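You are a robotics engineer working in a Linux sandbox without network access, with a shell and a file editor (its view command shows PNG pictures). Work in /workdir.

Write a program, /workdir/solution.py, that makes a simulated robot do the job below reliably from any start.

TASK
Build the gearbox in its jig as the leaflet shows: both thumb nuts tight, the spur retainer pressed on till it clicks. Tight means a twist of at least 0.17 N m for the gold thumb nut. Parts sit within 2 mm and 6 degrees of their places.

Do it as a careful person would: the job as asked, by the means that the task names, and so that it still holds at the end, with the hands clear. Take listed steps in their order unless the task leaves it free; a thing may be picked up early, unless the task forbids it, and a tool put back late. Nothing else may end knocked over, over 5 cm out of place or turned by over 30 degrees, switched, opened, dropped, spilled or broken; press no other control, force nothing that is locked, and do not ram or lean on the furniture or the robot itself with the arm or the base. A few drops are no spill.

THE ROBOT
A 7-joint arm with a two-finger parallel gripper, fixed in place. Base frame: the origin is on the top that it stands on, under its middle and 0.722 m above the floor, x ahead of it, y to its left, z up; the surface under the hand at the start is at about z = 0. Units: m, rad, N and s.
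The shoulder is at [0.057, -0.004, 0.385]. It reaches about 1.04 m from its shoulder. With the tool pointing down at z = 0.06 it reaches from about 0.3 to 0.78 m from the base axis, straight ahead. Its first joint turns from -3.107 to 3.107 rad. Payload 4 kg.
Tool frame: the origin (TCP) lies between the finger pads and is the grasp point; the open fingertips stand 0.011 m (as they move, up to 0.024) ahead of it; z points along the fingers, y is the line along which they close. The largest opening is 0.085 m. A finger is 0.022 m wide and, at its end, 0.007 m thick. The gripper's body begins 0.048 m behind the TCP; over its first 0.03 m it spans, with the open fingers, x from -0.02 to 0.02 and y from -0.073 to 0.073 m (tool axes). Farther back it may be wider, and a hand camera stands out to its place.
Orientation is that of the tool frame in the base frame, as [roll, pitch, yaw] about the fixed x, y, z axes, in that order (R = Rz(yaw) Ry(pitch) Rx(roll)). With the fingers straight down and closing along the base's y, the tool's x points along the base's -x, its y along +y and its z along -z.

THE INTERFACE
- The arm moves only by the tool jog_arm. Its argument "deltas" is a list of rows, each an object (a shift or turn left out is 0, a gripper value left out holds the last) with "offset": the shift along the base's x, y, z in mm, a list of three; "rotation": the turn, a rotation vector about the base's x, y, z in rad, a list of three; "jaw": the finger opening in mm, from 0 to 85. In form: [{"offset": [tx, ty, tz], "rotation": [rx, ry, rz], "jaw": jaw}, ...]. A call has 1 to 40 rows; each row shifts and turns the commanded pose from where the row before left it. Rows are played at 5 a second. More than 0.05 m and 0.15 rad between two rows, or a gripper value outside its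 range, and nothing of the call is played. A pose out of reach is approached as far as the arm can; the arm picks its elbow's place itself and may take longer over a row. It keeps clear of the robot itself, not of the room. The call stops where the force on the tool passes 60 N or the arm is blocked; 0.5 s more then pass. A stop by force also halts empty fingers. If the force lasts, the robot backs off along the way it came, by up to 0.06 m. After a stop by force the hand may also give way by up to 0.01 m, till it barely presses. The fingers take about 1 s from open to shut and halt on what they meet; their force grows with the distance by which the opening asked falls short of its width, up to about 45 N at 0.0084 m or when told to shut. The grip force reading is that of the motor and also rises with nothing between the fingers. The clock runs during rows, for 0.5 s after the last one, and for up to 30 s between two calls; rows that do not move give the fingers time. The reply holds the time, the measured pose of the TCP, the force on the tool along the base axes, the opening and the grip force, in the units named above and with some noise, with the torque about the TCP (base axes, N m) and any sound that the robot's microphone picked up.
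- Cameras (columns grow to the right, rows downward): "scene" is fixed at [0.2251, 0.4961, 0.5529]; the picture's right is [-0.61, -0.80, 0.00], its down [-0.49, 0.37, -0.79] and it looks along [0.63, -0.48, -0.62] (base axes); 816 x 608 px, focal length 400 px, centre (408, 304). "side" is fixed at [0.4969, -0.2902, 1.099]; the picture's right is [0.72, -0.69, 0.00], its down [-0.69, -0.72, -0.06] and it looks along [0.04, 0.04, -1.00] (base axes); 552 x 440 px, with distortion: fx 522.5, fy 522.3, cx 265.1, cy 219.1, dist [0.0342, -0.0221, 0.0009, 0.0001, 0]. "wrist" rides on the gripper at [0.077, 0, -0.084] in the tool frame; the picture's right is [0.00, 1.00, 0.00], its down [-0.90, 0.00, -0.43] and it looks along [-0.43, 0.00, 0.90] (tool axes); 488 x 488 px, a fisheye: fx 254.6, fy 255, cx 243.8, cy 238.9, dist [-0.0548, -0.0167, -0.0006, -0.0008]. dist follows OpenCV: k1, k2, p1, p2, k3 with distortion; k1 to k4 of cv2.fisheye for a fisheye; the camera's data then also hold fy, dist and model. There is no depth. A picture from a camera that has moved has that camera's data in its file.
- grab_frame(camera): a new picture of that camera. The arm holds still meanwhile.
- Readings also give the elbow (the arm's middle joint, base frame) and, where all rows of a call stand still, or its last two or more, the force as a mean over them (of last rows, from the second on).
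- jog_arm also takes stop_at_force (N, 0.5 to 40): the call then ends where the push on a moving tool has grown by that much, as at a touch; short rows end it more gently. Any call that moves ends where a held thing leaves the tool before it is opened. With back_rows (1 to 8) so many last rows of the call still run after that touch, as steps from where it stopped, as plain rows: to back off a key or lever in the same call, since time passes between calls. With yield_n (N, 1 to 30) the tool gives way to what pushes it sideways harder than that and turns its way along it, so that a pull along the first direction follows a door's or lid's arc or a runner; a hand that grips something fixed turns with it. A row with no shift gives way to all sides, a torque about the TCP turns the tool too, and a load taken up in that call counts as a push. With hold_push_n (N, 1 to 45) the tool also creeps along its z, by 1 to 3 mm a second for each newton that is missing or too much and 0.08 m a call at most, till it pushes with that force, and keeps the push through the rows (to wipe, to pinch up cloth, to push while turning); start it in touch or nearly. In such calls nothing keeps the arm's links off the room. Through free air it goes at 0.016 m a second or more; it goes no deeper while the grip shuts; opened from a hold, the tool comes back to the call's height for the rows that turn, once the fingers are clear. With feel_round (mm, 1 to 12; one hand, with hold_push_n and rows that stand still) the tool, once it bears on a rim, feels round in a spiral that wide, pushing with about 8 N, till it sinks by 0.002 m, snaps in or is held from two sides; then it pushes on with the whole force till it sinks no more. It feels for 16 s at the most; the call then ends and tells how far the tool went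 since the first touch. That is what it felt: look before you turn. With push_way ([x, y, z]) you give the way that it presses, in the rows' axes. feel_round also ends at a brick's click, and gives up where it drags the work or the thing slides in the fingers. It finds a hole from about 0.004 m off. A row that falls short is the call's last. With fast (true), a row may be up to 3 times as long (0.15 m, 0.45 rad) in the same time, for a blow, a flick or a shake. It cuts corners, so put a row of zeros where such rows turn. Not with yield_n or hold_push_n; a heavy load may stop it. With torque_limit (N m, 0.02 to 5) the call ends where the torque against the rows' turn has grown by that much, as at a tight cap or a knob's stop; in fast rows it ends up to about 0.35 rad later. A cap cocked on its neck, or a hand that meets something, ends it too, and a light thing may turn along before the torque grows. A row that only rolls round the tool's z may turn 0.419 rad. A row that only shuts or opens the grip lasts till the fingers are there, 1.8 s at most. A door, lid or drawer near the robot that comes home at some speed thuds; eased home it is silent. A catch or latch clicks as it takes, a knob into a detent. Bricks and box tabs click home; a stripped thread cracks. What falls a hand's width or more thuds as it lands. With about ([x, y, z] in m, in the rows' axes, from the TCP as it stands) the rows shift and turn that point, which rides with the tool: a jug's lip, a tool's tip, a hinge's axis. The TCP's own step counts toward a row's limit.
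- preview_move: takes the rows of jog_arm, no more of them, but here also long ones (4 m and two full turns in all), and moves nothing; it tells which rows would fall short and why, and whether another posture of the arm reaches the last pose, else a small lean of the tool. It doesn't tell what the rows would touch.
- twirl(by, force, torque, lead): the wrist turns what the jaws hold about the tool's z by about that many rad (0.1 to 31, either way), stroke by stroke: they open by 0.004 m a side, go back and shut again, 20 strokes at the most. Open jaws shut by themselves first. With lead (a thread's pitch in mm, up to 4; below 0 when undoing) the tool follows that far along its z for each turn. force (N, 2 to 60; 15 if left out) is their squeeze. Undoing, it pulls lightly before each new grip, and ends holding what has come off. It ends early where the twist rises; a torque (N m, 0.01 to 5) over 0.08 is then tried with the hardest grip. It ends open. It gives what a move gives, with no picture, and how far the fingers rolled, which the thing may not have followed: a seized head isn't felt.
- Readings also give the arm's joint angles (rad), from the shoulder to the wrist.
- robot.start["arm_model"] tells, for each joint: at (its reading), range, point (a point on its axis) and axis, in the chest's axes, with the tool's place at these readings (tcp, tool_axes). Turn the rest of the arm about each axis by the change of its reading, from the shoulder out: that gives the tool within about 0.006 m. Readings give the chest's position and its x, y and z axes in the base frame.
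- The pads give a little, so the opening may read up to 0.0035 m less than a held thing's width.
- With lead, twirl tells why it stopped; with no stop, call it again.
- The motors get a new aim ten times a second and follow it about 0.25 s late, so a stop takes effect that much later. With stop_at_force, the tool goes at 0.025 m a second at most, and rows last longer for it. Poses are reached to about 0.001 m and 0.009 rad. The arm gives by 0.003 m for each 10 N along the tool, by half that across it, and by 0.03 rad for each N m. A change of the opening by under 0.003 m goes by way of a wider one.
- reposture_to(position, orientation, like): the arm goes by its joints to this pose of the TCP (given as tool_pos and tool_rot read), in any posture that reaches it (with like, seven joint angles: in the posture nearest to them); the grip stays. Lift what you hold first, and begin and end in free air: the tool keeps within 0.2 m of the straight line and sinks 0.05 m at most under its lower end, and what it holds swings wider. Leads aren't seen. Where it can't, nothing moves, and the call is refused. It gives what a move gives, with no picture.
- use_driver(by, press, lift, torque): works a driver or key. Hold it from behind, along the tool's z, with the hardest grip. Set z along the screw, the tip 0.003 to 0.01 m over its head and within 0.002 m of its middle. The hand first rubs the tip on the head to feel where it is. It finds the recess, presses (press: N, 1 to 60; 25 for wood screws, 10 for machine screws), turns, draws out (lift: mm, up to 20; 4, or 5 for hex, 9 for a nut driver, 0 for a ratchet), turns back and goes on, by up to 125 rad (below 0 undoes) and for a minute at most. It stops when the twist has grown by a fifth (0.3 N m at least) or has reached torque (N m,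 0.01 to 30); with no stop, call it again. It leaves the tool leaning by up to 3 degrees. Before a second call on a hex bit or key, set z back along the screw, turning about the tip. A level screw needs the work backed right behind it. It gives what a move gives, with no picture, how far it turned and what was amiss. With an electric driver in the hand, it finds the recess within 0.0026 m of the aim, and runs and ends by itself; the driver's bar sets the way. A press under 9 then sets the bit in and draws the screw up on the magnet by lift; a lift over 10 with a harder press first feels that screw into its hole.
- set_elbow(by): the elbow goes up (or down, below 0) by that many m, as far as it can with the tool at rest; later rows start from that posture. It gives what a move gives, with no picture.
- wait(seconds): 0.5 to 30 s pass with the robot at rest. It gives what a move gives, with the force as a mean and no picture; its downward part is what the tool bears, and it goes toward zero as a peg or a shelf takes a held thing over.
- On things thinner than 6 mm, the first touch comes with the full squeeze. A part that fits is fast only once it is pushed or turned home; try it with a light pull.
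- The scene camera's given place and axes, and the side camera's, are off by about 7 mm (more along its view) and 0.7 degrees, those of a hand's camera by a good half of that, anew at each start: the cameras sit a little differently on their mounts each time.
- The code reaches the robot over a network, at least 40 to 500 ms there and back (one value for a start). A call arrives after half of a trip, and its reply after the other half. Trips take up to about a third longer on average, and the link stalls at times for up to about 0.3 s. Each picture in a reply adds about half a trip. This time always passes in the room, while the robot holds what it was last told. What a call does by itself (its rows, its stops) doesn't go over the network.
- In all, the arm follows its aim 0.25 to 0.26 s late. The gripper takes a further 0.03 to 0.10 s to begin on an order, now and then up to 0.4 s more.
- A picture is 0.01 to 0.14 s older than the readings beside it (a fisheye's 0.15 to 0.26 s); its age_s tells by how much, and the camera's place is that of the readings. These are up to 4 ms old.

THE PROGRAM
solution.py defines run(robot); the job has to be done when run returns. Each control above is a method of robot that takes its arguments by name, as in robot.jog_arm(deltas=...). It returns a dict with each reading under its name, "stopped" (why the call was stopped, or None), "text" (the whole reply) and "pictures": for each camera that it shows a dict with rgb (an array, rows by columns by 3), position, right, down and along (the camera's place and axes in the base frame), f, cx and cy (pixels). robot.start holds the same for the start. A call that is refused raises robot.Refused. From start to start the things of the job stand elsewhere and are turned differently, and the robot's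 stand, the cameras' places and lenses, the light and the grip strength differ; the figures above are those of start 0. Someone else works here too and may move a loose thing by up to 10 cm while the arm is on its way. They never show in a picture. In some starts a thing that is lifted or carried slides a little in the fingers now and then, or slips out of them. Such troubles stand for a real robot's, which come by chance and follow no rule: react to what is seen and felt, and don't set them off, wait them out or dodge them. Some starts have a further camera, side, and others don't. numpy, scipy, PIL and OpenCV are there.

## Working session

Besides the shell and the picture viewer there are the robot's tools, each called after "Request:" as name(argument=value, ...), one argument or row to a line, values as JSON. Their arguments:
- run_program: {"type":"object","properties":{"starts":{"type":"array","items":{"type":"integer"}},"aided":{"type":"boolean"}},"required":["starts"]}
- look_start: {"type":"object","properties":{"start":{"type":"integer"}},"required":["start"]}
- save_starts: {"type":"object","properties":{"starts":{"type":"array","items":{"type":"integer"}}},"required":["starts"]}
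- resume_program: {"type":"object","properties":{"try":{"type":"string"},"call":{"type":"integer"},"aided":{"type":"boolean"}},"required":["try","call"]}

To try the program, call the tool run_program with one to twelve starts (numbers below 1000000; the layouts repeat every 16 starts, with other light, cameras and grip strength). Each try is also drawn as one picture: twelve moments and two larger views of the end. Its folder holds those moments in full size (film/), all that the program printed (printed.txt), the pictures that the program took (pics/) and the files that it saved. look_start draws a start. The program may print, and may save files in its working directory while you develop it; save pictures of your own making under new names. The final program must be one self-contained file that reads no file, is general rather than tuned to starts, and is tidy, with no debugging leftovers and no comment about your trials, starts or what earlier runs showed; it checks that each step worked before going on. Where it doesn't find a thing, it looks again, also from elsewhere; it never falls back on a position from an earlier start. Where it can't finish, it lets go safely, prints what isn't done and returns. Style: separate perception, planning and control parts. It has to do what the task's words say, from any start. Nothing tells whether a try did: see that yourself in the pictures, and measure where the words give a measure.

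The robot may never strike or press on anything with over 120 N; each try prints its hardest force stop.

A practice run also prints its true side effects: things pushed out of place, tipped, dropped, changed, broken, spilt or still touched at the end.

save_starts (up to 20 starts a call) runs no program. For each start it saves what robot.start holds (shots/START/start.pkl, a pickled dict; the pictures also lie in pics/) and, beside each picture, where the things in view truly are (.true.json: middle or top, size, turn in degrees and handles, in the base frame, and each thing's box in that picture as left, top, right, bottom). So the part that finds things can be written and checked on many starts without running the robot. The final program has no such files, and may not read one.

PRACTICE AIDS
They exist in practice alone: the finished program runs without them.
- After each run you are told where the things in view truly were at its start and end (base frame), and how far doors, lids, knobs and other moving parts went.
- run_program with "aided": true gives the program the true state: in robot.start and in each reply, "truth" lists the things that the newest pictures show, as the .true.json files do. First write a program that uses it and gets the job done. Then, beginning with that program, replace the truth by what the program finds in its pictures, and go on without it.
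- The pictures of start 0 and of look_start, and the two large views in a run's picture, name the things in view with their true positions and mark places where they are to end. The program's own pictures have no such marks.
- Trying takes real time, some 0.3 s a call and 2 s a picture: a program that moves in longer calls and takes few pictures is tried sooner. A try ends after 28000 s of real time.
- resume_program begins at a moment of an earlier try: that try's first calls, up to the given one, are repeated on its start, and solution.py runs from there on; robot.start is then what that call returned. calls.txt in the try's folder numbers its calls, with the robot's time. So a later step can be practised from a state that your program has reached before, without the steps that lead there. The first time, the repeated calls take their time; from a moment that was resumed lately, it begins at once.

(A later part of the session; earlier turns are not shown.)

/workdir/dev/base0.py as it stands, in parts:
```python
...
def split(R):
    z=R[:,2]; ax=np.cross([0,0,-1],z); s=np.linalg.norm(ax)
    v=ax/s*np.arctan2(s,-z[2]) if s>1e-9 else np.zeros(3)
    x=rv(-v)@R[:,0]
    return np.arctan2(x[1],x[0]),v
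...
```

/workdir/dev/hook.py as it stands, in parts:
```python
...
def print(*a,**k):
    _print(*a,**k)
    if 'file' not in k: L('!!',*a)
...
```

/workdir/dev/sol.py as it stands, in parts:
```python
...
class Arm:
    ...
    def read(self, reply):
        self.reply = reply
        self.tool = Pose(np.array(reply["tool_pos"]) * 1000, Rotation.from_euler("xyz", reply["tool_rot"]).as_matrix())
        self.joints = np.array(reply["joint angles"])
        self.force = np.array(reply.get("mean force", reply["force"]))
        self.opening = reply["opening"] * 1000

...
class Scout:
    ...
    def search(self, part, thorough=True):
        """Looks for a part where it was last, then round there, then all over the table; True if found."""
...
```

View /workdir/tmp/a.png

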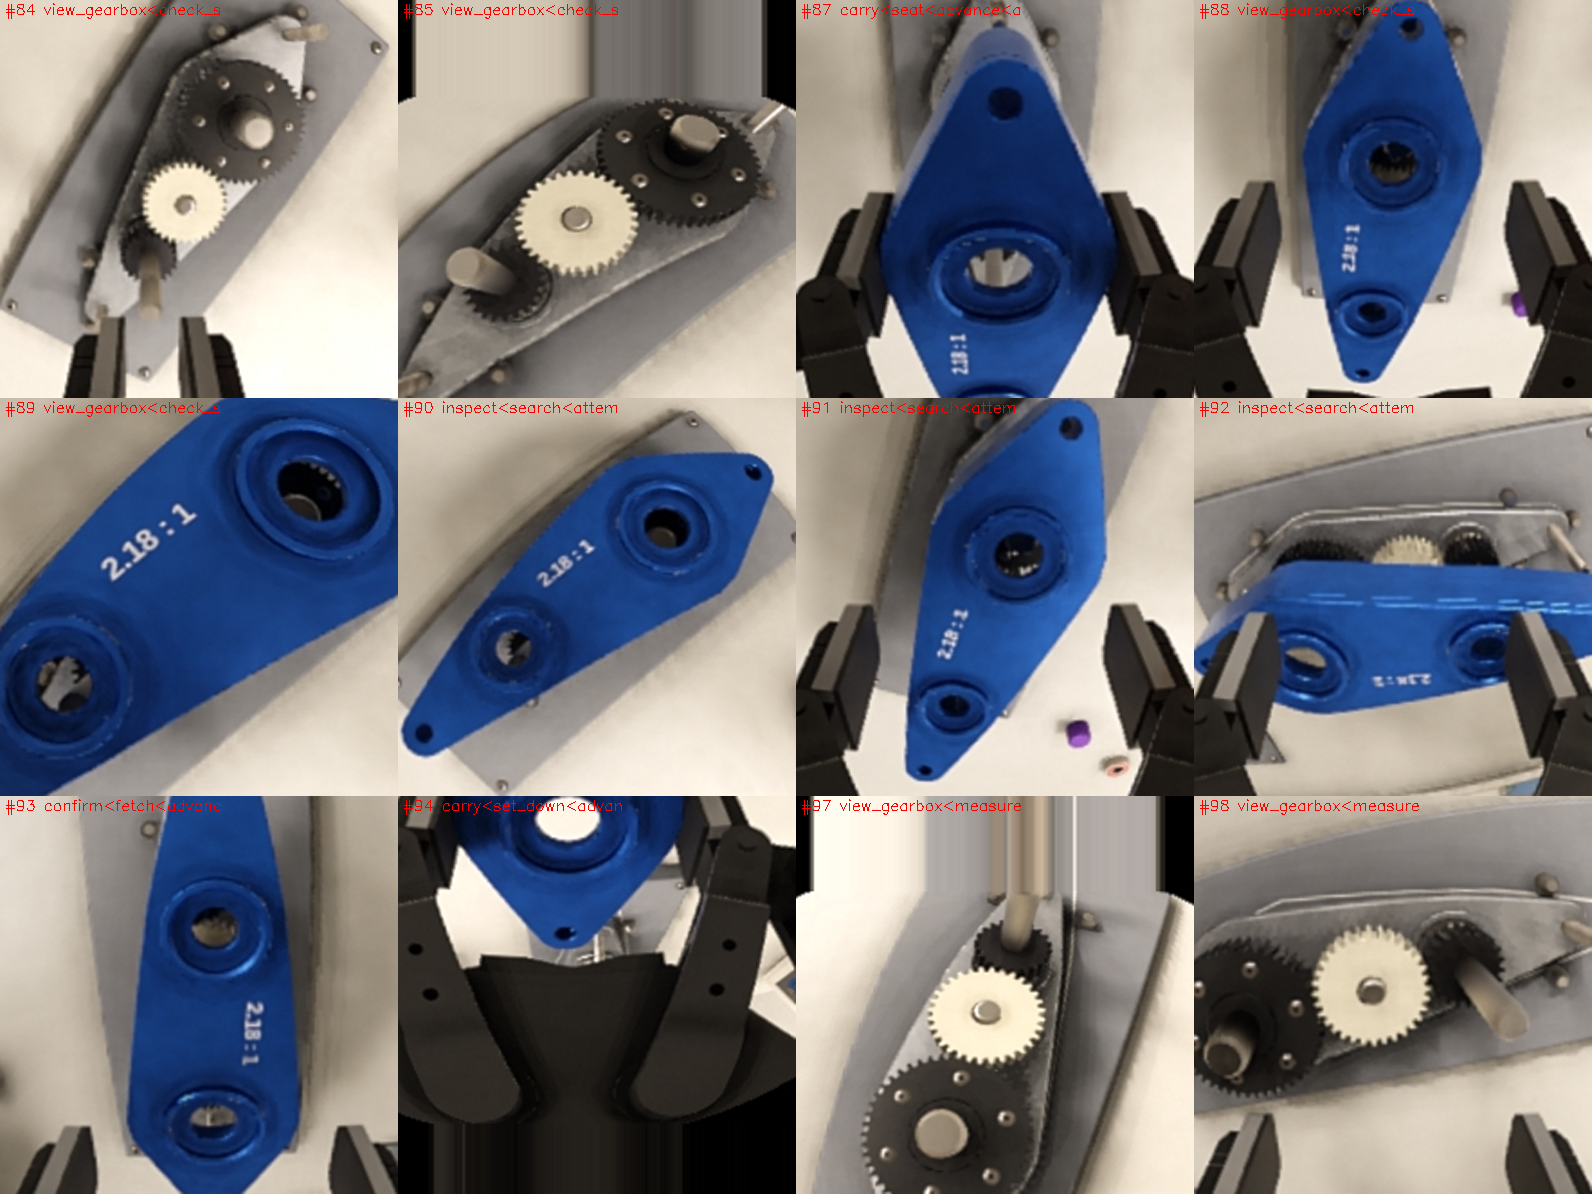

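```bash
cd /workdir && for d in runs/017_* runs/023_* runs/025_*; do echo "== $d"; awk '/===== 7 /{f=1} /===== 8 /{f=0} f' $d/log.txt | grep -E "plan|held|SLID|touch \[|press|went since|!!" | sed -e 's/ F \[.*//; s/the tool went since the first touch://; s/stopped in row [0-9]*: //; s/ q \[.*//; s/open.*//' | cut -c1-110 | tr -s ' ' | tr '\n' '|' | cut -c1-900; echo; done | grep -v "^$" | awk 'NR<=24 || NR>48'
```

```text
== runs/017_start48
 471.1 plan direct True w 59 lean 0 tip 2.0| 499.9 !! gearbox cover: the gearbox cover is not where it was seen| 499.9 plan direct True w 59 lean 0 tip 2.0| 520.9 held #62 swing 0 s0.31 [ 0.3 -0.9 -0.4] ttilt 0 dyaw -0.5| 535.1 touch [ 0.5 -0.2 2.7]|
== runs/017_start50
 445.4 plan direct True w 59 lean 0 tip 2.0| 477.4 held #52 swing 0 s0.35 [ 0.5 -0. -0.8] ttilt 0 dyaw -0.8| 492.9 touch [0.6 0.5 2.7]|
== runs/017_start52
 727.8 plan direct True w 59 lean 0 tip 2.0| 754.0 SLID reposture_to t 759.8 [-1. 0.8 1. ] tilt 3 | 761.3 held #69 swing 0 s0.27 [ 1.3 -0.1 1. ] ttilt 3 dyaw -1.1| 775.4 touch [ 0.7 0.2 44.4]| 775.4 >> jog_arm [-0.0013, 0.0005, -0.0417] / it sank and bears again, or is held from two sides| 781.9 press 9.0 {'feel_round': 3} [ 542.6 -125.7 42.2]| 783.0 SLID jog_arm t 785.2 [ 0.8 0.1 -1.4] tilt 0 | 785.2 touch [0.1 0.3 2.7]|
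== runs/017_start54
 519.0 plan direct True w 59 lean 10 tip 2.0| 550.2 held #52 swing 0 s0.40 [-0. 1.2 0.3] ttilt 0 dyaw 0.5| 562.0 touch [-0.6 -0.4 45. ]| 562.0 >> jog_arm [0.001, 0.0019, -0.0422] / it sank and bears again, or is held from two sides| 568.5 press 9.0 {'feel_round': 3} [ 196.5 -517.2 43.4]| 571.3 touch [ 0. -0.8 2.7]|
== runs/017_start55
 478.4 plan direct True w 59 lean 10 tip 2.0| 503.5 held #54 swing 0 s0.45 [-0.1 -0.1 -0.6] ttilt 0 dyaw -0.5| 518.0 touch [ 0.2 -0.4 17.2]| 518.0 >> jog_arm [-0.0009, -0.0015, -0.0009]| 536.0 press 9.0 {'feel_round': 3} [469.7 293.5 42.5]| 538.1 touch [0. 0. 1.8]|
== runs/017_start56
 599.5 plan direct True w 59 lean 0 tip 2.0| 633.0 held #55 swing 0 s0.34 [-0. 0.3 0. ] ttilt 0 dyaw 0.1| 646.5 touch [-0.2 0.6 44.2]| 646.5 >> jog_arm [0.0002, -0.0035, -0.0324] / it sank and bears again, or is held from two sides| 655.6 press 9.0 {'feel_round': 3} [471.7 193.6 41. ]| 658.3 touch [0.6 0.9 2.3]|
== runs/017_start57
 648.0 plan direct True w 59 lean 0 tip 2.0| 668.6 >> reposture_to stopped: the held thing left the tool| 668.6 SLID reposture_to t 671.5 [-67.6 -68.4 94.4] tilt 0 | 671.5 !! gearbox cover: it slipped out of the fingers| 710.5 plan direct True w 59 lean 0 tip 2.0| 729.8 SLID reposture_to t 733.5 [-0.1 0.3 2.8] tilt 4 | 736.1 held #68 swing 4 s0.25 [ 0.6 -0.6 0.3] ttilt 4 dyaw -0.9| 744.8 SLID jog_arm t 750.1 [ 0.9 0.7 -4.1] tilt 5 | 750.1 touch [-0.6 0. 34.7]| 750.1 >> jog_arm [0.0012, 0.001, -0.0319] / it sank and bears again, or is held from two sides| 750.1 SLID jog_arm t 757.5 [-0.9 -0.7 2.4] tilt 0 | 757.5 press 9.0 {'feel_round': 3} [296.4 227.8 42.3]| 760.5 touch [0.2 0.1 2.4]|
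== runs/017_start58
 532.3 plan direct True w 59 lean 0 tip 2.0| 563.1 SLID reposture_to t 564.4 [-1.5 0.9 0.6] tilt 0 | 565.6 held #52 swing 0 s0.27 [-0.4 -0.7 -0.4] ttilt 0 dyaw -0.8| 582.6 touch [ 0.8 -0.2 3. ]|
== runs/017_start59
 622.5 plan direct True w 59 lean 0 tip 2.0| 649.7 held #57 swing 0 s0.32 [ 0.3 -0.7 0.6] ttilt 0 dyaw -0.7| 662.3 touch [-0.4 -0.1 44.6]| 662.3 >> jog_arm [0.0002, 0.0018, -0.0319] / it sank and bears again, or is held from two sides| 669.5 press 9.0 {'feel_round': 3} [ 649.3 -229.9 41.9]| 672.5 touch [ 0.1 -0.2 3.2]|
== runs/017_start60
 484.5 plan direct True w 59 lean 0 tip 2.0| 502.4 SLID jog_arm t 503.8 [-0.7 0.1 1.7] tilt 3 | 508.1 held #52 swing 2 s0.22 [ 0.8 -0.6 0.2] ttilt 3 dyaw -0.4| 522.5 touch [-0.7 -0. 2.8]|
== runs/017_start62
 464.7 plan direct True w 59 lean 0 tip 2.0| 491.8 held #52 swing 0 s0.48 [ 0.2 -0.4 1. ] ttilt 0 dyaw 0.3| 508.1 touch [0.1 0.2 3.5]|
== runs/017_start63
 555.3 plan direct True w 59 lean 10 tip 2.0| 592.8 held #57 swing 0 s0.40 [-0.5 0.2 -0.4] ttilt 0 dyaw 0.3| 609.5 touch [-0.2 -0.1 2.7]|
== runs/025_start101
 450.9 plan direct True w 59 lean 0 tip 2.0| 484.6 held #52 swing 0 s0.33 [ 0.3 -0. -0.1] ttilt 0 dyaw 0.2| 493.5 SLID jog_arm t 498.7 [ 1. 0.1 -2.8] tilt 5 | 498.7 touch [ 0.2 -0.5 34.4]| 498.7 >> jog_arm [-0.0023, -0.0003, -0.0319] / it sank and bears again, or is held from two sides| 510.3 press 9.0 {'feel_round': 3} [ 646.7 -231.2 41.4]| 510.3 SLID jog_arm t 511.2 [-0.1 -0. 1.7] tilt 0 | 513.2 touch [ 0.3 -0.2 2.3]|
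== runs/025_start102
 684.5 plan direct True w 59 lean 10 tip 2.0| 722.8 held #64 swing 0 s0.52 [-0.2 -0.3 -0.1] ttilt 0 dyaw -0.1| 739.2 touch [-0.2 -0.4 21.5]| 739.2 >> jog_arm [0.0006, -0.003, -0.0006]| 757.8 press 9.0 {'feel_round': 3} [ 194.1 -521.3 43.4]| 760.2 touch [-0.1 0.2 2.3]|
== runs/025_start103
 487.1 plan direct True w 59 lean 10 tip 2.0| 497.6 plan direct True w 59 lean 10 tip 2.0| 514.8 held #55 swing 0 s0.37 [ 0.3 -0.1 -0.4] ttilt 0 dyaw 0.1| 530.5 touch [-0.6 -0. 3.4]|
== runs/025_start104
 532.0 plan direct True w 59 lean 0 tip 2.0| 568.2 held #54 swing 0 s0.33 [ 0.6 -0.8 -0.2] ttilt 0 dyaw 0.2| 581.4 touch [-1.3 -0.3 44.4]| 581.4 >> jog_arm [0.0015, -0.0012, -0.0023] / it sank and bears again, or is held from two sides| 581.4 SLID jog_arm t 593.9 [ 0.3 -0.7 -3. ] tilt 0 | 593.9 press 9.0 {'feel_round': 3} [473. 193.7 39.2]| 596.3 touch [0.2 1. 0.4]|
== runs/025_start105
 894.9 plan direct True w 59 lean 0 tip 2.0| 925.8 held #87 swing 0 s0.35 [ 0.2 -0.2 0.1] ttilt 1 dyaw -0.2| 930.5 SLID jog_arm t 931.6 [-0.5 -0.6 1.7] tilt 3 | 932.7 SLID jog_arm t 933.9 [-0.4 -1. 3.2] tilt 7 | 935.0 SLID jog_arm t 939.1 [ 1. 0. -4.9] tilt 0 | 939.1 touch [ 0.2 -1.1 45.2]| 939.1 >> jog_arm [0.0012, 0.0004, -0.0097] / it sank and bears again, or is held from two sides| 939.1 SLID jog_arm t 943.5 [ 0.7 0.1 -2.7] tilt 6 | 943.5 press 9.0 {'feel_round': 3} [296.7 227.8 74.6]| 946.2 touch [-0.1 0.3 35.5]| 946.2 >> jog_arm [0.0029, -0.0019, -0.0011]| 946.2 SLID jog_arm t 963.5 [-1.3 -3.1 -1.2] tilt 6 | 963.5 press 9.0 {'feel_round': 3} [299.3 226.2 73.7]| 965.9 touch [-0.3 -0.1 34.8]| 975.2 !! gearbox cover: the gearbox does not look as it should|1001.3 plan direct False w 59 lean 10 tip 2.0|1024.5 SLID jog_arm t 1026.2 [ 3. 0.2 11.1] tilt 14 |1027.6 SLID reposture_to t 1030.
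== runs/025_start106
 532.9 plan direct True w 59 lean 0 tip 2.0| 565.8 held #52 swing 0 s0.34 [-0.2 -0.5 -0.5] ttilt 0 dyaw 0.3| 581.0 touch [ 0.7 -0.7 44.7]| 581.0 >> jog_arm [0.0011, 0.0009, -0.0021]| 581.0 SLID jog_arm t 602.8 [-0.2 1.8 -2.7] tilt 0 | 602.8 press 9.0 {'feel_round': 3} [371.3 -47.9 40. ]| 604.8 touch [0. 0. 0.7]|
== runs/025_start107
 559.8 plan direct True w 59 lean 0 tip 2.0| 584.6 held #58 swing 0 s0.33 [-0.1 -1. -0.5] ttilt 0 dyaw -0.3| 595.9 touch [-0.4 0.1 39.7]| 595.9 >> jog_arm [0.0015, 0.0004, -0.0027]| 595.9 SLID jog_arm t 615.2 [-0.5 2.4 -3.1] tilt 0 | 615.2 press 9.0 {'feel_round': 3} [ 650. -230.9 39.3]| 616.8 touch [-0.1 0. 0.1]|
== runs/025_start96
 584.5 plan direct True w 59 lean 0 tip 2.0| 617.6 held #52 swing 0 s0.33 [ 0.6 -0. -0.1] ttilt 0 dyaw -0.9| 631.5 touch [ 0. 0.8 45.2]| 631.5 >> jog_arm [0.0013, -0.0005, -0.0423] / it sank and bears again, or is held from two sides| 631.5 SLID jog_arm t 637.3 [-0.7 0.1 -1.8] tilt 0 | 637.3 press 9.0 {'feel_round': 3} [ 614. -196.4 42.1]| 640.7 touch [0.6 0.1 3. ]|
== runs/025_start97
 455.2 plan direct True w 59 lean 0 tip 2.0| 484.1 held #51 swing 0 s0.39 [0.1 0.2 0.5] ttilt 0 dyaw -1.0| 494.8 touch [-0.1 0.1 45.2]| 494.8 >> jog_arm [0.0003, -0.0011, -0.0418] / it sank and bears again, or is held from two sides| 501.1 press 9.0 {'feel_round': 3} [267.8 542. 42.6]| 503.9 touch [-0.4 0. 3.4]|
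== runs/025_start98
 534.4 plan direct True w 59 lean 0 tip 2.0| 560.2 >> jog_arm the held thing left the tool| 560.2 SLID jog_arm t 562.7 [ 2.6 -2.3 45.3] tilt 0 | 562.7 !! gearbox cover: it slipped out of the fingers| 594.6 plan direct True w 59 lean 0 tip 2.0| 626.7 >> reposture_to stopped: the held thing left the tool| 626.7 SLID reposture_to t 629.6 [22.6 2.7 47.8] tilt 0 | 629.6 !! gearbox cover: it slipped out of the fingers| 705.3 plan direct True w 59 lean 0 tip 2.0| 744.1 SLID reposture_to t 745.8 [-1. 0.2 3.4] tilt 6 | 747.0 held #68 swing 6 s0.32 [ 1.3 -0.1 0.1] ttilt 6 dyaw -0.8| 761.6 touch [-0.6 0.9 3.5]|
== runs/025_start99
 517.1 plan direct True w 59 lean 0 tip 2.0| 547.8 held #56 swing 0 s0.35 [0.4 0.3 0.6] ttilt 0 dyaw -0.6| 558.5 touch [-0. -0.6 45.3]| 558.5 >> jog_arm [-0.0015, 0.0007, -0.0419] / it sank and bears again, or is held from two sides| 564.3 press 9.0 {'feel_round': 3} [ 244. -572. 42.2]| 566.9 touch [-0.1 -0.4 3.1]|
```

```bash
cd /workdir && cat src/p_arm.py; grep -n "def fit_held" -A28 src/e_fit.py
```

```text
# ======================================================================================
# Control: the arm
# ======================================================================================


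class Trouble(Exception):
    """A step did not work out."""
    cost = 1.0      # in patience


class Unreachable(Trouble):
    """The arm can't get to a pose."""
    cost = 0.3


class Lost(Trouble):
    """A part is nowhere to be seen."""
    cost = 4.0


class Dropped(Trouble):
    """The part is no longer between the fingers."""


class Arm:
    """Moves the robot and keeps its latest readings."""

    def __init__(self, robot):
        self.robot = robot
        self.linkage = Linkage(robot.start)
        self.camera = Camera(robot.start["pictures"]["wrist"])
        self.read(robot.start)
        self.aim = self.came_from = self.tool
        self.held_width = 0.0
        self.heard_click = False
        self.shunned = []       # poses that did not work out

    def read(self, reply):
        self.reply = reply
        self.tool = Pose(np.array(reply["tool_pos"]) * 1000, Rotation.from_euler("xyz", reply["tool_rot"]).as_matrix())
        self.joints = np.array(reply["joint angles"])
        self.force = np.array(reply.get("mean force", reply["force"]))
        self.opening = reply["opening"] * 1000

    def call(self, control, aim=None, **arguments):
        """Runs a control of the robot that is meant to leave the commanded pose at `aim`."""
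        self.came_from = self.tool
        try:
            self.read(getattr(self.robot, control)(**arguments))
        except self.robot.Refused as refusal:
            raise Unreachable(f"{control} was refused: {refusal}") from None
        self.heard_click |= any(sound in self.reply["text"] for sound in ("click", "snap"))
        cut_short = self.reply["stopped"] or "out of reach" in self.reply["text"]
        self.aim = self.tool if aim is None or cut_short else aim
        if self.held_width and ("left the tool" in self.reply["text"] or self.opening < self.held_width / 2):
            self.held_width = 0.0
            raise Dropped("it slipped out of the fingers")

    def line(self, goal, step=20.0, rest=0, **options):
        """A straight move in rows of `step`, with `rest` still rows at its end."""
        shift, turn = goal.p - self.aim.p, rotvec(goal.R @ self.aim.R.T)
        count = int(np.clip(np.ceil(max(norm(shift) / step, norm(turn) / 0.1)), 1, 40 - rest))
        rows = [{"offset": (shift / count).tolist(), "rotation": (turn / count).tolist()}] * count
        self.call("jog_arm", goal, deltas=rows + [{}] * rest, **options)

    def shift(self, offset, **options):
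        self.line(self.aim.shifted(offset), **options)

    def steer(self, goal, **options):
        """A straight move that makes up for the joints' present lag."""
        self.line(Pose(goal.p + self.aim.p - self.tool.p, goal.R @ self.tool.R.T @ self.aim.R), **options)

    def creep(self, goal, tolerance=0.45):
        """Closes in on a pose in shrinking steps; False if something is touched on the way."""
        start = self.tool.p - goal.p
        for gap in [gap for gap in (8, 3, 1) if gap < norm(start)] + [0] * 7:
            self.steer(goal.shifted(gap * unit(start)), step=5, rest=1, stop_at_force=6)
            if self.reply["stopped"]:
                return False
            if self.tool.is_near(goal, tolerance, tolerance / 50):
                break
            tolerance += 0.12 * (gap == 0)      # the joints stick and slip, so a further step may do worse
        return True

    def touch(self, goal, force=3.0):
        """Goes slowly toward a pose until something is met."""
        self.steer(goal, step=1.2, stop_at_force=force)

    def press(self, force, seconds=2.0, **options):
        self.call("jog_arm", deltas=[{}] * round(5 * seconds), hold_push_n=force, push_way=[0, 0, -1], **options)

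    def jaw(self, opening):
        self.held_width = 0.0
        if abs(opening - self.opening) > 1.5:
            self.call("jog_arm", self.aim, deltas=[{"jaw": float(np.clip(opening, 0, OPEN))}, {}])

    def grasp(self, hold):
        """Shuts the fingers; True if they meet something of the hold's width."""
        self.jaw(0)
        if (4 if hold.loose else hold.width - 4) < self.opening < hold.width + 2.5:
            self.held_width = min(self.opening, 8) if hold.loose else hold.width
        return bool(self.held_width)

    def swing(self, goal):
        """A move by the joints that ends with the elbow up."""
        try:
            self.call("reposture_to", goal, position=(goal.p / 1000).tolist(), like=posture(goal).tolist(),
                      orientation=Rotation.from_matrix(goal.R).as_euler("xyz").tolist())
        except Unreachable:
            self.shunned.append(goal)
            raise
        if not self.tool.is_near(goal, 15, 0.1):
            self.shunned.append(goal)
            self.line(self.tool.shifted(40 * UP))
            raise Unreachable("the arm was held up on its way")

    def travel(self, goal, space, load=()):
        """Goes to a pose by a route that keeps the hand and its load clear."""
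        boxes = np.array([*hand_boxes(self.opening), *load])
        route = posture(goal) is not None and plan_route(self.linkage, space, self.joints, self.tool, goal, boxes)
        if not route:
            self.shunned.append(goal)
            raise Unreachable("there is no clear way for the arm")
        for pose in route:
            self.swing(pose)

    def look(self):
        self.call("wait", self.aim, seconds=0.5)
        rgb = self.robot.grab_frame(camera="wrist")["pictures"]["wrist"]["rgb"]
        return View(self.camera, np.ascontiguousarray(rgb), self.tool, self.opening)


223:def fit_held(part, view, pinch):
224-    """The pose of a long part between the fingers, where it may have swung about the point `pinch`."""
225-    def swung(angle):
226-        guess = Part(part.kind, part.pose.turned(angle * view.tool.R[:, 1], pinch))
227-        return replace(guess, score=refine(guess, [view], freedoms_of([UP])).score - 0.06 * (angle != 0))
228-
229-    return best_of(map(swung, np.radians(np.arange(-32, 33, 2))))
230-
231-
```

```bash
cd /workdir && sed -n 497,545p runs/025_start105/calls.txt | cut -c1-260; grep -n "STANDOFF =\|SEATED" src/*.py | head -3
```

```text
497 926.0 s grab_frame
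498 928.2 s jog_arm
499 929.4 s jog_arm
500 930.5 s jog_arm
501 931.6 s jog_arm
502 932.7 s jog_arm
503 933.9 s jog_arm
504 935.0 s jog_arm
505 939.1 s jog_arm
506 943.5 s jog_arm
507 944.4 s jog_arm
508 946.2 s jog_arm
509 963.5 s jog_arm
510 964.5 s jog_arm
511 965.9 s jog_arm
512 967.2 s jog_arm
513 968.7 s jog_arm
514 970.0 s wait
515 970.2 s grab_frame
516 972.8 s reposture_to
517 974.0 s reposture_to
518 975.2 s wait
519 975.4 s grab_frame
520 978.1 s reposture_to
521 979.3 s wait
522 979.5 s grab_frame
523 981.6 s reposture_to
524 982.8 s wait
525 983.0 s grab_frame
526 1000.0 s reposture_to
527 1001.3 s wait
528 1001.5 s grab_frame
529 1009.5 s jog_arm
530 1014.6 s reposture_to
531 1015.8 s wait
532 1016.0 s grab_frame
533 1019.4 s jog_arm
534 1020.8 s jog_arm
535 1021.9 s jog_arm
536 1023.0 s jog_arm
537 1024.5 s jog_arm
538 1026.2 s jog_arm
539 1027.6 s reposture_to
540 1030.8 s reposture_to
541 1032.1 s wait
542 1032.3 s grab_frame
543 1040.0 s jog_arm
544 1041.3 s jog_arm
545 1042.8 s jog_arm
src/n_grasp.py:5:STANDOFF = 45.0                 # the straight last stretch to a grip
src/n_grasp.py:6:SEATED = 1.5                    # how far over its place a part may be felt to stop
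src/n_grasp.py:218:    return skew < 0.1 and norm(aside) < 3 and -2 < over < proud + SEATED
```

```bash
cd /workdir && cat src/r_scout.py
```

```text
# ======================================================================================
# Control: looking round
# ======================================================================================

SEARCH_ORDER = (COVER, SPUR, SLIPPER, BLUE_BEARING, RED_BEARING, RETAINER, NUT, DIFF, SHAFT, CASE, IDLER, PIN)
HIGH_SURVEY = ((0, 110), (270, 110), (270, -130), (0, -130), (-270, -130), (-270, 110))     # in the jig's frame
LOW_SURVEY = [(x * side, y) for y, side in ((140, 1), (-30, -1), (-200, 1)) for x in (-330, -110, 110, 330)]
WIDE_SURVEY = ((500, 60), (300, -300), (-100, -300), (-500, -300), (-800, -300), (-800, 60), (-500, 60))


class Scout:
    """Takes the hand camera to where it can see, and keeps the bench up to date."""

    def __init__(self, arm, bench):
        self.arm, self.bench = arm, bench
        self.floor = CEILING - 10       # the hand stays over what isn't mapped yet
        self.overview = []
        self.pairs, self.surveyed = [], []      # stereo pictures, and the places that they look at
        self.gearbox_views = []         # taken since the gearbox was last touched

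    def space(self, without=None):
        wall = [self.bench.jig(BACK_WALL)] if self.bench.jig else []
        return Space(joined([self.bench.cloud(without), *wall]), self.floor, self.arm.shunned)

    def view_from(self, pose):
        """The picture from a tool pose in a list, which is empty if the arm can't go there."""
        try:
            self.arm.travel(pose, self.space())
        except Unreachable:
            return []
        return [self.arm.look()]

    def view(self, target, distance, side=0.0, slant=0.0, taken=()):
        for _ in range(5):
            pose = plan_view(self.space(), target, distance, self.arm.joints[6], side, slant, taken)
            if pose is None:
                break
            if views := self.view_from(pose):
                return views
        return []

    def map_bench(self):
        """Finds the jig, the tall things and the parts, and calibrates the camera."""
        bench = self.bench
        self.arm.line(Pose(at_height(self.arm.aim.p, 335), self.arm.aim.R), step=30)
        bench.jig = self.find_jig()
        self.map_heights([bench.jig([x, y, -JIG_HEIGHT]) for x, y in HIGH_SURVEY])
        self.floor = 50.0
        bench.first_views = self.overview = [first for first, _ in self.pairs] + self.calibrate()
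        bench.obstacles = find_obstacles(self.pairs)
        self.take_stock()
        self.floor = 0.0

    def find_jig(self):
        share, _, jig = spot_jig(self.arm.look())
        ahead = bearing_of(self.arm.tool.p - SHOULDER)
        bearings = sorted(np.radians([-80, -48, -16, 16, 48, 80]), key=lambda bearing: abs(bearing - ahead))
        for lean, bearing in itertools.product((0.2, 0.6), bearings):
            if share > 0.7:
                break
            place = at_height(SHOULDER + rot(bearing * UP) @ X * 400, 335)
            for view in self.view_from(Pose(place, attitude(bearing, lean))):
                share, jig = max((share, jig), spot_jig(view)[::2], key=lambda found: found[0])
        if share < 0.45:
            raise Trouble("the jig was not found")
        return jig

    def map_heights(self, places):
        """Finds the tall things round some places from pairs of pictures."""
        for place in places:
            for first in self.view(place, 410):
                aside = first.tool.R[:, 1]
                self.arm.shift(aside * np.copysign(40, aside @ (first.tool.p - SHOULDER)))
                self.pairs.append((first, self.arm.look()))
        self.surveyed += places
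        self.bench.obstacles = find_obstacles(self.pairs)

    def calibrate(self):
        """Fits the camera's mount to pictures of the jig's outline from several sides, and gives those pictures."""
        jig, traces = self.bench.jig, []
        for skew in (0.0, 0.7):
            for turn, height, side in ((-1.6, 180, 60), (-1.6, 85, 0), (0, 85, -30), (0, 180, -60),
                                       (1.6, 85, 30), (1.6, 180, 0)):
                axes = attitude(bearing_of(jig.p - SHOULDER) + turn + skew)
                pose = Pose(jig.p + height * UP + axes @ [-55, side, 0], axes)
                if self.space().room(pose, hand_boxes(OPEN)) > 12:
                    for view in self.view_from(pose):
                        share, pixels, _ = spot_jig(view, jig)
                        traces += [(view, pixels)] * bool(share > 0.4)
            if len(traces) >= 5:
                mount, jig, misfit = calibrate(self.arm.camera, traces, jig)
                if misfit < 0.3:
                    self.arm.camera.remount(mount)
                    self.bench.jig = self.bench.gearbox = jig
                    return [view for view, _ in traces]
        raise Trouble("the camera could not be calibrated on the jig")

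    def take_stock(self):
        bench, doubtful = self.bench, []
        mosaic = Mosaic(self.overview, bench.obstacles, bench.jig.p, 540)
        bench.add_fixture(bench.jig, JIG_PLATE, JIG_CLOUD)
        if rack := find_rack(mosaic, self.overview, bench.jig):
            bench.add_fixture(rack, RACK_PLATE, RACK_CLOUD)
        for part in sorted(bench.parts, key=lambda part: SEARCH_ORDER.index(part.kind)):
            for sighting in bench.sightings(part, mosaic, self.overview)[:1]:
                part.pose, part.score = sighting.pose, sighting.score
            if part.score < LIKELY or part.pose.tilt > 0.05 or part.kind.colour not in HUES:
                doubtful.append(part)
        for part in doubtful:
            self.search(part, thorough=False)
        things = joined([bench.fixtures, at_height(ROBOT_STAND / 3, 0), *(part.cloud for part in bench.others())])
        bench.bare_table = joined([find_bare_table(mosaic, things), [at_height(p.middle, 0) for p in bench.others()]])

    def inspect(self, part, guess):
        """Looks at a place from two or three sides; True if the part is there, which then has its pose."""
        target, distance = guess.middle, 130 + 0.8 * part.kind.radius
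        inward = bearing_of(SHOULDER - target)
        if distances(target, self.surveyed) > 220:
            self.map_heights([target, target + 80 * rot(inward * UP) @ X])
        part.pose = guess.pose
        views = self.view(target, distance)
        for side in (inward + 0.9, inward - 1.2):
            views += self.view(target, distance, side, 0.6, views)
            if len(views) < 2:
                continue
            fit = self.bench.best_fit(part, guess, views, 10)
            if fit.score > FAINT and norm((fit.middle - target)[:2]) > 8:
                fit = self.bench.best_fit(part, fit, views, 10)
            fit.score = min(fit.score, self.bench.distinctness(fit, views) + 0.11)
            fit = best_of([fit, *self.bench.fits_in_place(part, target, views)])
            if fit.score > CERTAIN or fit.score < 0.15:
                break
        if len(views) < 2 or fit.score < LIKELY:
            part.pose, part.score = None, 0.0
            return False
        part.pose, part.score = fit.pose, fit.score
        return True

    def sweeps(self, near, thorough):
        """Ever more pictures of the table: sets of views with the middle and half the size of what they cover."""
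        jig = self.bench.jig
        if near is not None and thorough:
            views = self.view(near, 280) + self.view(near, 260, bearing_of(SHOULDER - near) + 1.2, 0.5)
            yield views or self.overview, near, 240
        yield self.overview, jig.p, 540
        for distance, slant in ((250, 0.0), (300, 0.45))[:1 + thorough]:
            self.renew_overview([jig([x, y, -JIG_HEIGHT]) for x, y in LOW_SURVEY], distance, slant)
            yield self.overview, jig.p, 540
        if thorough:
            views = [view for x, y in WIDE_SURVEY for view in self.view(jig([x, y, -JIG_HEIGHT]), 410)]
            yield views or self.overview, jig.p, 950

    def renew_overview(self, places, distance, slant):
        side = self.bench.jig.yaw - 1.5
        self.overview = [view for place in places for view in self.view(place, distance, side, slant)] or self.overview

    def search(self, part, thorough=True):
        """Looks for a part where it was last, then round there, then all over the table; True if found."""
        tried, doubtful = [] if part.pose is None else [part.middle], [Part(part.kind)]
        if tried and part.misses < 3 and self.inspect(part, Part(part.kind, part.pose)):
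            return True
        part.pose, part.misses = None, 0
        for count, (views, middle, half) in enumerate(self.sweeps(tried[0] if tried else None, thorough)):
            sightings = self.bench.sightings(part, Mosaic(views, self.bench.obstacles, middle, half), views)
            untried = (fit for fit in sightings if all(norm(fit.middle - place) > 8 for place in tried))
            for guess in itertools.islice(untried, 3):
                tried.append(guess.middle)
                if self.inspect(part, guess) and (part.kind.colour in HUES or part.score > CERTAIN):
                    return True
                doubtful.append(Part(part.kind, part.pose, part.score))
                part.pose = None
            if count >= 2 and best_of(doubtful).score:
                break
        part.pose, part.score = best_of(doubtful).pose, best_of(doubtful).score
        return part.pose is not None

    def refit(self, part, views, reach, least=LIKELY):
        """Measures a part anew near its place; False, and no change, if it isn't seen there."""
        fit = fit_anew(part, views, reach, self.bench.neighbours(part, part.middle))
        if fit.score > least and part.pose.tilt < 0.05:
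            part.pose = fit.pose
        return fit.score > least

    def confirm(self, part):
        """Measures a part and its loose neighbours from where the hand is."""
        views = [self.arm.look()]
        for other in self.bench.neighbours(part, part.middle):
            if other not in self.bench.built and other.kind.colour in HUES:
                self.refit(other, views, 4)
        return self.refit(part, views, 6, 0.24)

    def view_gearbox(self, count):
        """Measures the gearbox, which is to have so many parts in it, from the side and from above."""
        target = self.bench.gearbox([0, 0, STEPS[count - 1].z])
        if norm(self.arm.tool.p - target) < 160:
            views = [self.arm.look()]
        else:
            views = self.view(target, 160, bearing_of(SHOULDER - target) + 0.9, 0.5)
        views += self.view(target, 150, taken=views)
        if not (views and self.bench.fit_gearbox(count, views)):
            raise Trouble("the gearbox does not look as it should")
        self.gearbox_views = views

    def measure_place(self, step):
        """Where exactly a step's part belongs, provided that the earlier steps still hold."""
        bench, count = self.bench, STEPS.index(step)
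        if count and not self.gearbox_views and not bench.is_buried():
            self.view_gearbox(count)
            bench.review_built(self.gearbox_views)
            if len(bench.built) < count:
                raise Trouble(f"the {STEPS[len(bench.built)].kind.name} has come out of its place")
        return bench.fit_place(step, self.gearbox_views)

    def check_seated(self, part):
        """Looks whether the part that was just put in has stayed there."""
        part.score, part.disturbed, count = 0.0, True, len(self.bench.built)
        self.view_gearbox(count + 1)
        if not (self.refit(part, self.gearbox_views, 2, FAINT)
                and self.bench.fit_on_station(part, part.pose, count, self.gearbox_views).score):
            raise Trouble("it is not seen in its place")
        part.score = CERTAIN
```

```bash
cd /workdir && awk '/===== 9 /{f=1} /===== 10 /{f=0} f' runs/025_start96/log.txt | grep -v through | cut -c1-330; echo; awk '/===== 14 /{f=1} f' runs/025_start97/log.txt | grep -v through | cut -c1-230; grep REFUSED runs/025_start97/log.txt | cut -c1-250
```

```text
 952.9 ===== 9 gold thumb nut call 391 cpu 105
 960.8   gearbox #59 True 2 s0.49 play [ 0.7 -0.1]  ERR [ 0.4 -0.6 -0.5] ttilt 0 dyaw 0.3
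 960.8  plan  direct False w 22 lean 55 tip 3.0 q [-0.4  1.7  0.   0.2 -1.   0.5  1.2]
 979.2   refit #60 confirm True gold thumb nut s0.71 at [ 990.7 -210.1    6. ] tilt 0 ERR [-0.3 -0.1 -0. ] ttilt 0
 994.0   grasp True 22 False 21.1 24.1 F [ 0.2 -0.   0.1]
1015.4   touch [ 0.4 -0.7  7.8] F [1.2 0.1 1.4]
1035.5  inspect #62 gold thumb nut True guess [ 459.4 -342.6    7.2] 0.00 | gold thumb nut s0.69 at [ 459.2 -342.7    6. ] tilt 0 ERR [0.2 0.3 0. ] ttilt 0
1035.5  plan  direct True w 22 lean 0 tip 3.0 q [-0.7  1.   0.   1.6 -0.   0.6 -2.1]
1043.2   refit #63 confirm True gold thumb nut s0.66 at [ 459.6 -342.7    6. ] tilt 0 ERR [0.6 0.3 0. ] ttilt 0
1053.6   grasp True 22 False 21.2 24.1 F [-0.2 -0.2  0.2]
1074.0   touch [-0.7  0.   8.9] F [0.4 0.3 0.2]
1083.2   gearbox #65 True 2 s0.48 play [ 0.3 -0.7]  ERR [-0.3  0.3 -0.5] ttilt 0 dyaw 0.1
1083.2   refit #65 check_seated True gold thumb nut s0.66 at [ 536.7 -119.7   60. ] tilt 0 ERR [-0.3  0.3 -0. ] ttilt 0
1097.2   >> twirl fingers rolled: 14.137 / strokes: 6 F [0.4, 0.6, 0.5] q7 -2.09->-2.89 moved [ 0.5  0.6 -1.6] None
1158.7   >> twirl fingers rolled: 15.708 / strokes: 6 F [-0.2, -0.3, 0.5] q7 -2.88->-2.85 moved [-0.4 -0.2 -2.5] None
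1233.3   >> twirl fingers rolled: 10.472 / strokes: 6 F [-0.5, 0.5, -0.2] q7 -2.87->-3.06 moved [0.9 1.5 0.2] None
1305.2   >> twirl fingers rolled: 0.0 / strokes: 0 / stopped: the grip shut on nothing F [-0.2, 1.0, -0.7] q7 -3.04->0.02 moved [-9.9 17.3 -1.8] the grip shut on nothing
1325.9 !! gold thumb nut: it did not come tight
1341.2  inspect #67 gold thumb nut True guess [ 536.7 -119.7   61.2] 0.00 | gold thumb nut s0.21 at [ 537.6 -120.5   69. ] tilt 180 ERR [ 0.6 -0.5 15. ] ttilt 0
1351.0   gearbox #69 True 2 s0.47 play [0.9 0.4]  ERR [-0.1 -0.4 -0.5] ttilt 0 dyaw -0.6
1361.9   >> twirl fingers rolled: 9.233 / strokes: 6 / stopped: the twist at the wrist rose to the torque asked for F [0.5, 0.1, 0.0] q7 -1.37->-0.48 moved [1.  1.  0.9] the twist at the wrist rose to the torque asked for
1436.0   touch [-0.2  0.4  3.8] F [-1.1  0.1  0.2]
1438.9   press 9.0 {} [ 536.9 -119.9   84.1] F [-1.6  0.3  8.7] open 10.9

1236.1 ===== 14 spur retainer call 571 cpu 126
1236.1   place shift [-0.5  0.4  0. ]
1236.1  plan  direct True w 16.5 lean 40 tip 3.0 q [ 1.5  1.1  0.   1.9 -0.4  0.9 -0.1]
1249.0   refit #76 confirm True spur retainer s0.53 at [-17.1 252.6   7. ] tilt 0 ERR [-0.1 -1.4  0. ] ttilt 0
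1256.7   grasp True 16.5 False 16.5 41.0 F [-0.1 -0.  -0.4]
1264.1   SLID jog_arm t 1265.3 [ 1.2 -0.1 -3.1] tilt 1 open 16.5
1269.6   touch [ 0.3  0.5 12.4] F [0.  0.1 0.5]
1269.6   >> jog_arm the tool went since the first touch: [0.002, -0.0015, 0.0001] F [-1.6, 0.9, 8.1]
1286.7   press 9.0 {'feel_round': 3} [230.6 503.1 110.3] F [-0.2 -0.2  7.8] open 16.5
1289.0   touch [ 0.7 -0.4 12.7] F [-0.9  0.1  1.1]
1290.6 !! spur retainer: it did not go into its place
1301.1   touch [0.4 0.7 6.5] F [ 0.2 -0.6  0.1]
1318.2  inspect #78 spur retainer True guess [257.  353.1   7. ] 0.00 | spur retainer s0.53 at [259.4 354.7   7. ] tilt 0 ERR [-0.6 -0.3  0. ] ttilt 0
1327.5   gearbox #80 True 2 s0.45 play [ 0.1 -0.3]  ERR [-0.1 -0.7 -0.5] ttilt 0 dyaw 0.5
1327.5  plan  direct True w 16.5 lean 0 tip 3.0 q [ 1.1  0.9  0.   2.  -0.   0.2 -1.4]
1335.5   refit #81 confirm True spur retainer s0.51 at [260.  354.3   7. ] tilt 0 ERR [-0.  -0.7  0. ] ttilt 0
1343.4   grasp True 16.5 False 16.9 40.6 F [-0.   0.1  0.3]
1353.9   >> jog_arm heard: snap F [-0.4, 0.1, -0.6]
1357.5   touch [-0.2 -0.5  3.3] F [-0.4  0.1 -0.6]
1364.4   gearbox #83 True 2 s0.45 play [-0.1 -0.2]  ERR [-0.3 -0.7 -0.5] ttilt 0 dyaw 0.6
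1364.4   refit #83 check_seated True spur retainer s0.37 at [221.3 496.4  79. ] tilt 0 ERR [0.3 0.4 0. ] ttilt 0
1376.2   touch [0.1 0.4 4.2] F [0.4 0.3 0.1]
1378.7   press 30.0 {} [222.5 501.  109.6] F [-1.1 -4.1 25.5] open 0.0
1380.1 !! The gearbox is built.
1381.2 end cpu 133
  43.9   REFUSED reposture_to [0.04643171542298305, 0.43119194533969085, 0.3260000000000001] it found no way there; nothing moved
  43.9   REFUSED reposture_to [0.04440401589215001, 0.391385423304517, 0.326] it found no way there; nothing moved
  43.9   REFUSED reposture_to [0.022744715569619885, 0.35792581375116783, 0.326] it found no way there; nothing moved
  43.9   REFUSED reposture_to [0.02828449371033927, 0.466679254423873, 0.326] it found no way there; nothing moved
  43.9   REFUSED reposture_to [-0.012742593514562256, 0.33977859203852406, 0.326] it found no way there; nothing moved
```

```bash
cd /workdir && cat > tmp/t91.py <<'E'
import glob,re,collections,numpy as np
# last touch height before letting go, per step
R=collections.defaultdict(list)
for d in sorted(glob.glob('runs/01[3-9]_*')+glob.glob('runs/02*')):
    try: L=open(d+'/log.txt').read().split('\n')
    except: continue
    step=None; seq=[]; direct=False
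    for l in L:
        m=re.search(r'===== (\d+)',l)
        if m: step=int(m[1])
        if ' plan ' in l: direct='direct True' in l; seq=[]
        m=re.search(r'  touch \[(.*?)\]',l)
        if m and direct: seq.append(float(m[1].split()[2]))
        if seq and ('gearbox #' in l or '!!' in l or 'inspect' in l):
            R[step].append((d[5:],seq,'!!' in l)); seq=[]; direct=False
for s in sorted(R):
    print(s,len(R[s]),'caught',sum(len(q)>1 for _,q,_ in R[s]),[(d,q,f) for d,q,f in R[s] if f or q[-1]>(10.5 if s in(8,9) else 8.5 if s==14 else 4.5)])
E
python tmp/t91.py | cut -c1-900
```

```text
0 69 caught 18 []
1 71 caught 15 [('014_start14', [5.0, 5.3], True), ('017_start56', [5.7, 6.0], False), ('018_start70', [4.6, 4.8], False), ('023_start93', [5.1, 4.6], False), ('025_start103', [4.8, 5.3], False)]
2 68 caught 27 [('016_start42', [5.5, 5.5], False), ('017_start55', [5.6, 5.4], False), ('018_start72', [5.2, 4.9], False), ('023_start91', [5.2, 4.7], False)]
3 64 caught 11 [('014_start13', [10.8, 10.5], True), ('016_start40', [8.9, 3.0], True)]
4 62 caught 4 [('014_start10', [17.0, 16.5], True), ('014_start10', [16.9, 16.7], True)]
5 59 caught 5 []
6 57 caught 2 []
7 80 caught 58 [('014_start10', [23.7, 23.1], True), ('014_start10', [23.3, 23.0], True), ('014_start14', [44.1, 22.5, 20.8, 20.0], True), ('014_start2', [62.1, 39.1, 37.0, 35.9], True), ('014_start7', [35.8, 34.9], True), ('018_start67', [10.4], False), ('018_start70', [24.6, 24.5], False), ('023_start93', [48.1, 34.0, 26.3, 26.2], False), ('023_start93', [44.4, 26.3, 25.4], False), ('023_start93', [38.0, 26.7, 26.3], False), ('023_start93', [45.4, 41.6, 28.6, 28.0], False), ('023_start93', [45.7, 41.7, 34.3, 35.0], False), ('023_start94', [31.0, 25.6, 25.7], False), ('023_start94', [45.4, 35.4, 34.8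], False), ('023_start94', [52.6, 38.6, 30.8, 31.0], False), ('023_start94', [42.4, 32.2, 24.6, 24.5], False), ('023_start94', [27.9, 27.2], False), ('023_start94', [45.1, 26.8, 26.4], False), ('023_start94', [44.2, 26.2, 25.7], False), ('023_start94', [45.1, 35.0, 27.8, 27.6], False), ('023
8 57 caught 23 [('014_start0', [15.7, 8.3], True), ('014_start1', [20.5, 12.8, 13.0], True), ('014_start2', [15.6, 8.5], True)]
9 58 caught 18 [('014_start1', [9.0], True), ('016_start45', [18.0, 3.0, 8.0], True), ('023_start91', [3.3, 8.1], True)]
10 52 caught 27 [('018_start72', [5.0, 5.1], False), ('023_start80', [5.3, 4.7], False), ('023_start81', [5.4, 4.6], False), ('023_start86', [6.1, 4.8], False), ('023_start87', [4.8, 4.6], False), ('025_start107', [4.9, 4.8], False), ('025_start98', [5.6, 4.7], False)]
11 55 caught 31 [('014_start1', [38.1, 38.1], True), ('015_start19', [6.1, 5.0], False), ('016_start45', [5.8, 5.7], False), ('017_start60', [5.1, 5.0], False), ('023_start80', [5.1, 4.8], False), ('023_start85', [5.9, 6.6], False), ('025_start103', [4.8, 4.8], False)]
12 53 caught 1 []
13 54 caught 3 [('014_start6', [5.5, 5.4], True)]
14 58 caught 7 [('014_start1', [3.3], True), ('014_start11', [3.4, 10.8], True), ('014_start13', [3.3, 10.9], True), ('014_start3', [3.1, 10.9], True), ('014_start5', [3.1, 10.8], True), ('014_start6', [3.3, 10.8], True), ('014_start9', [3.2, 10.9], True), ('025_start97', [12.4, 12.7], True)]
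```

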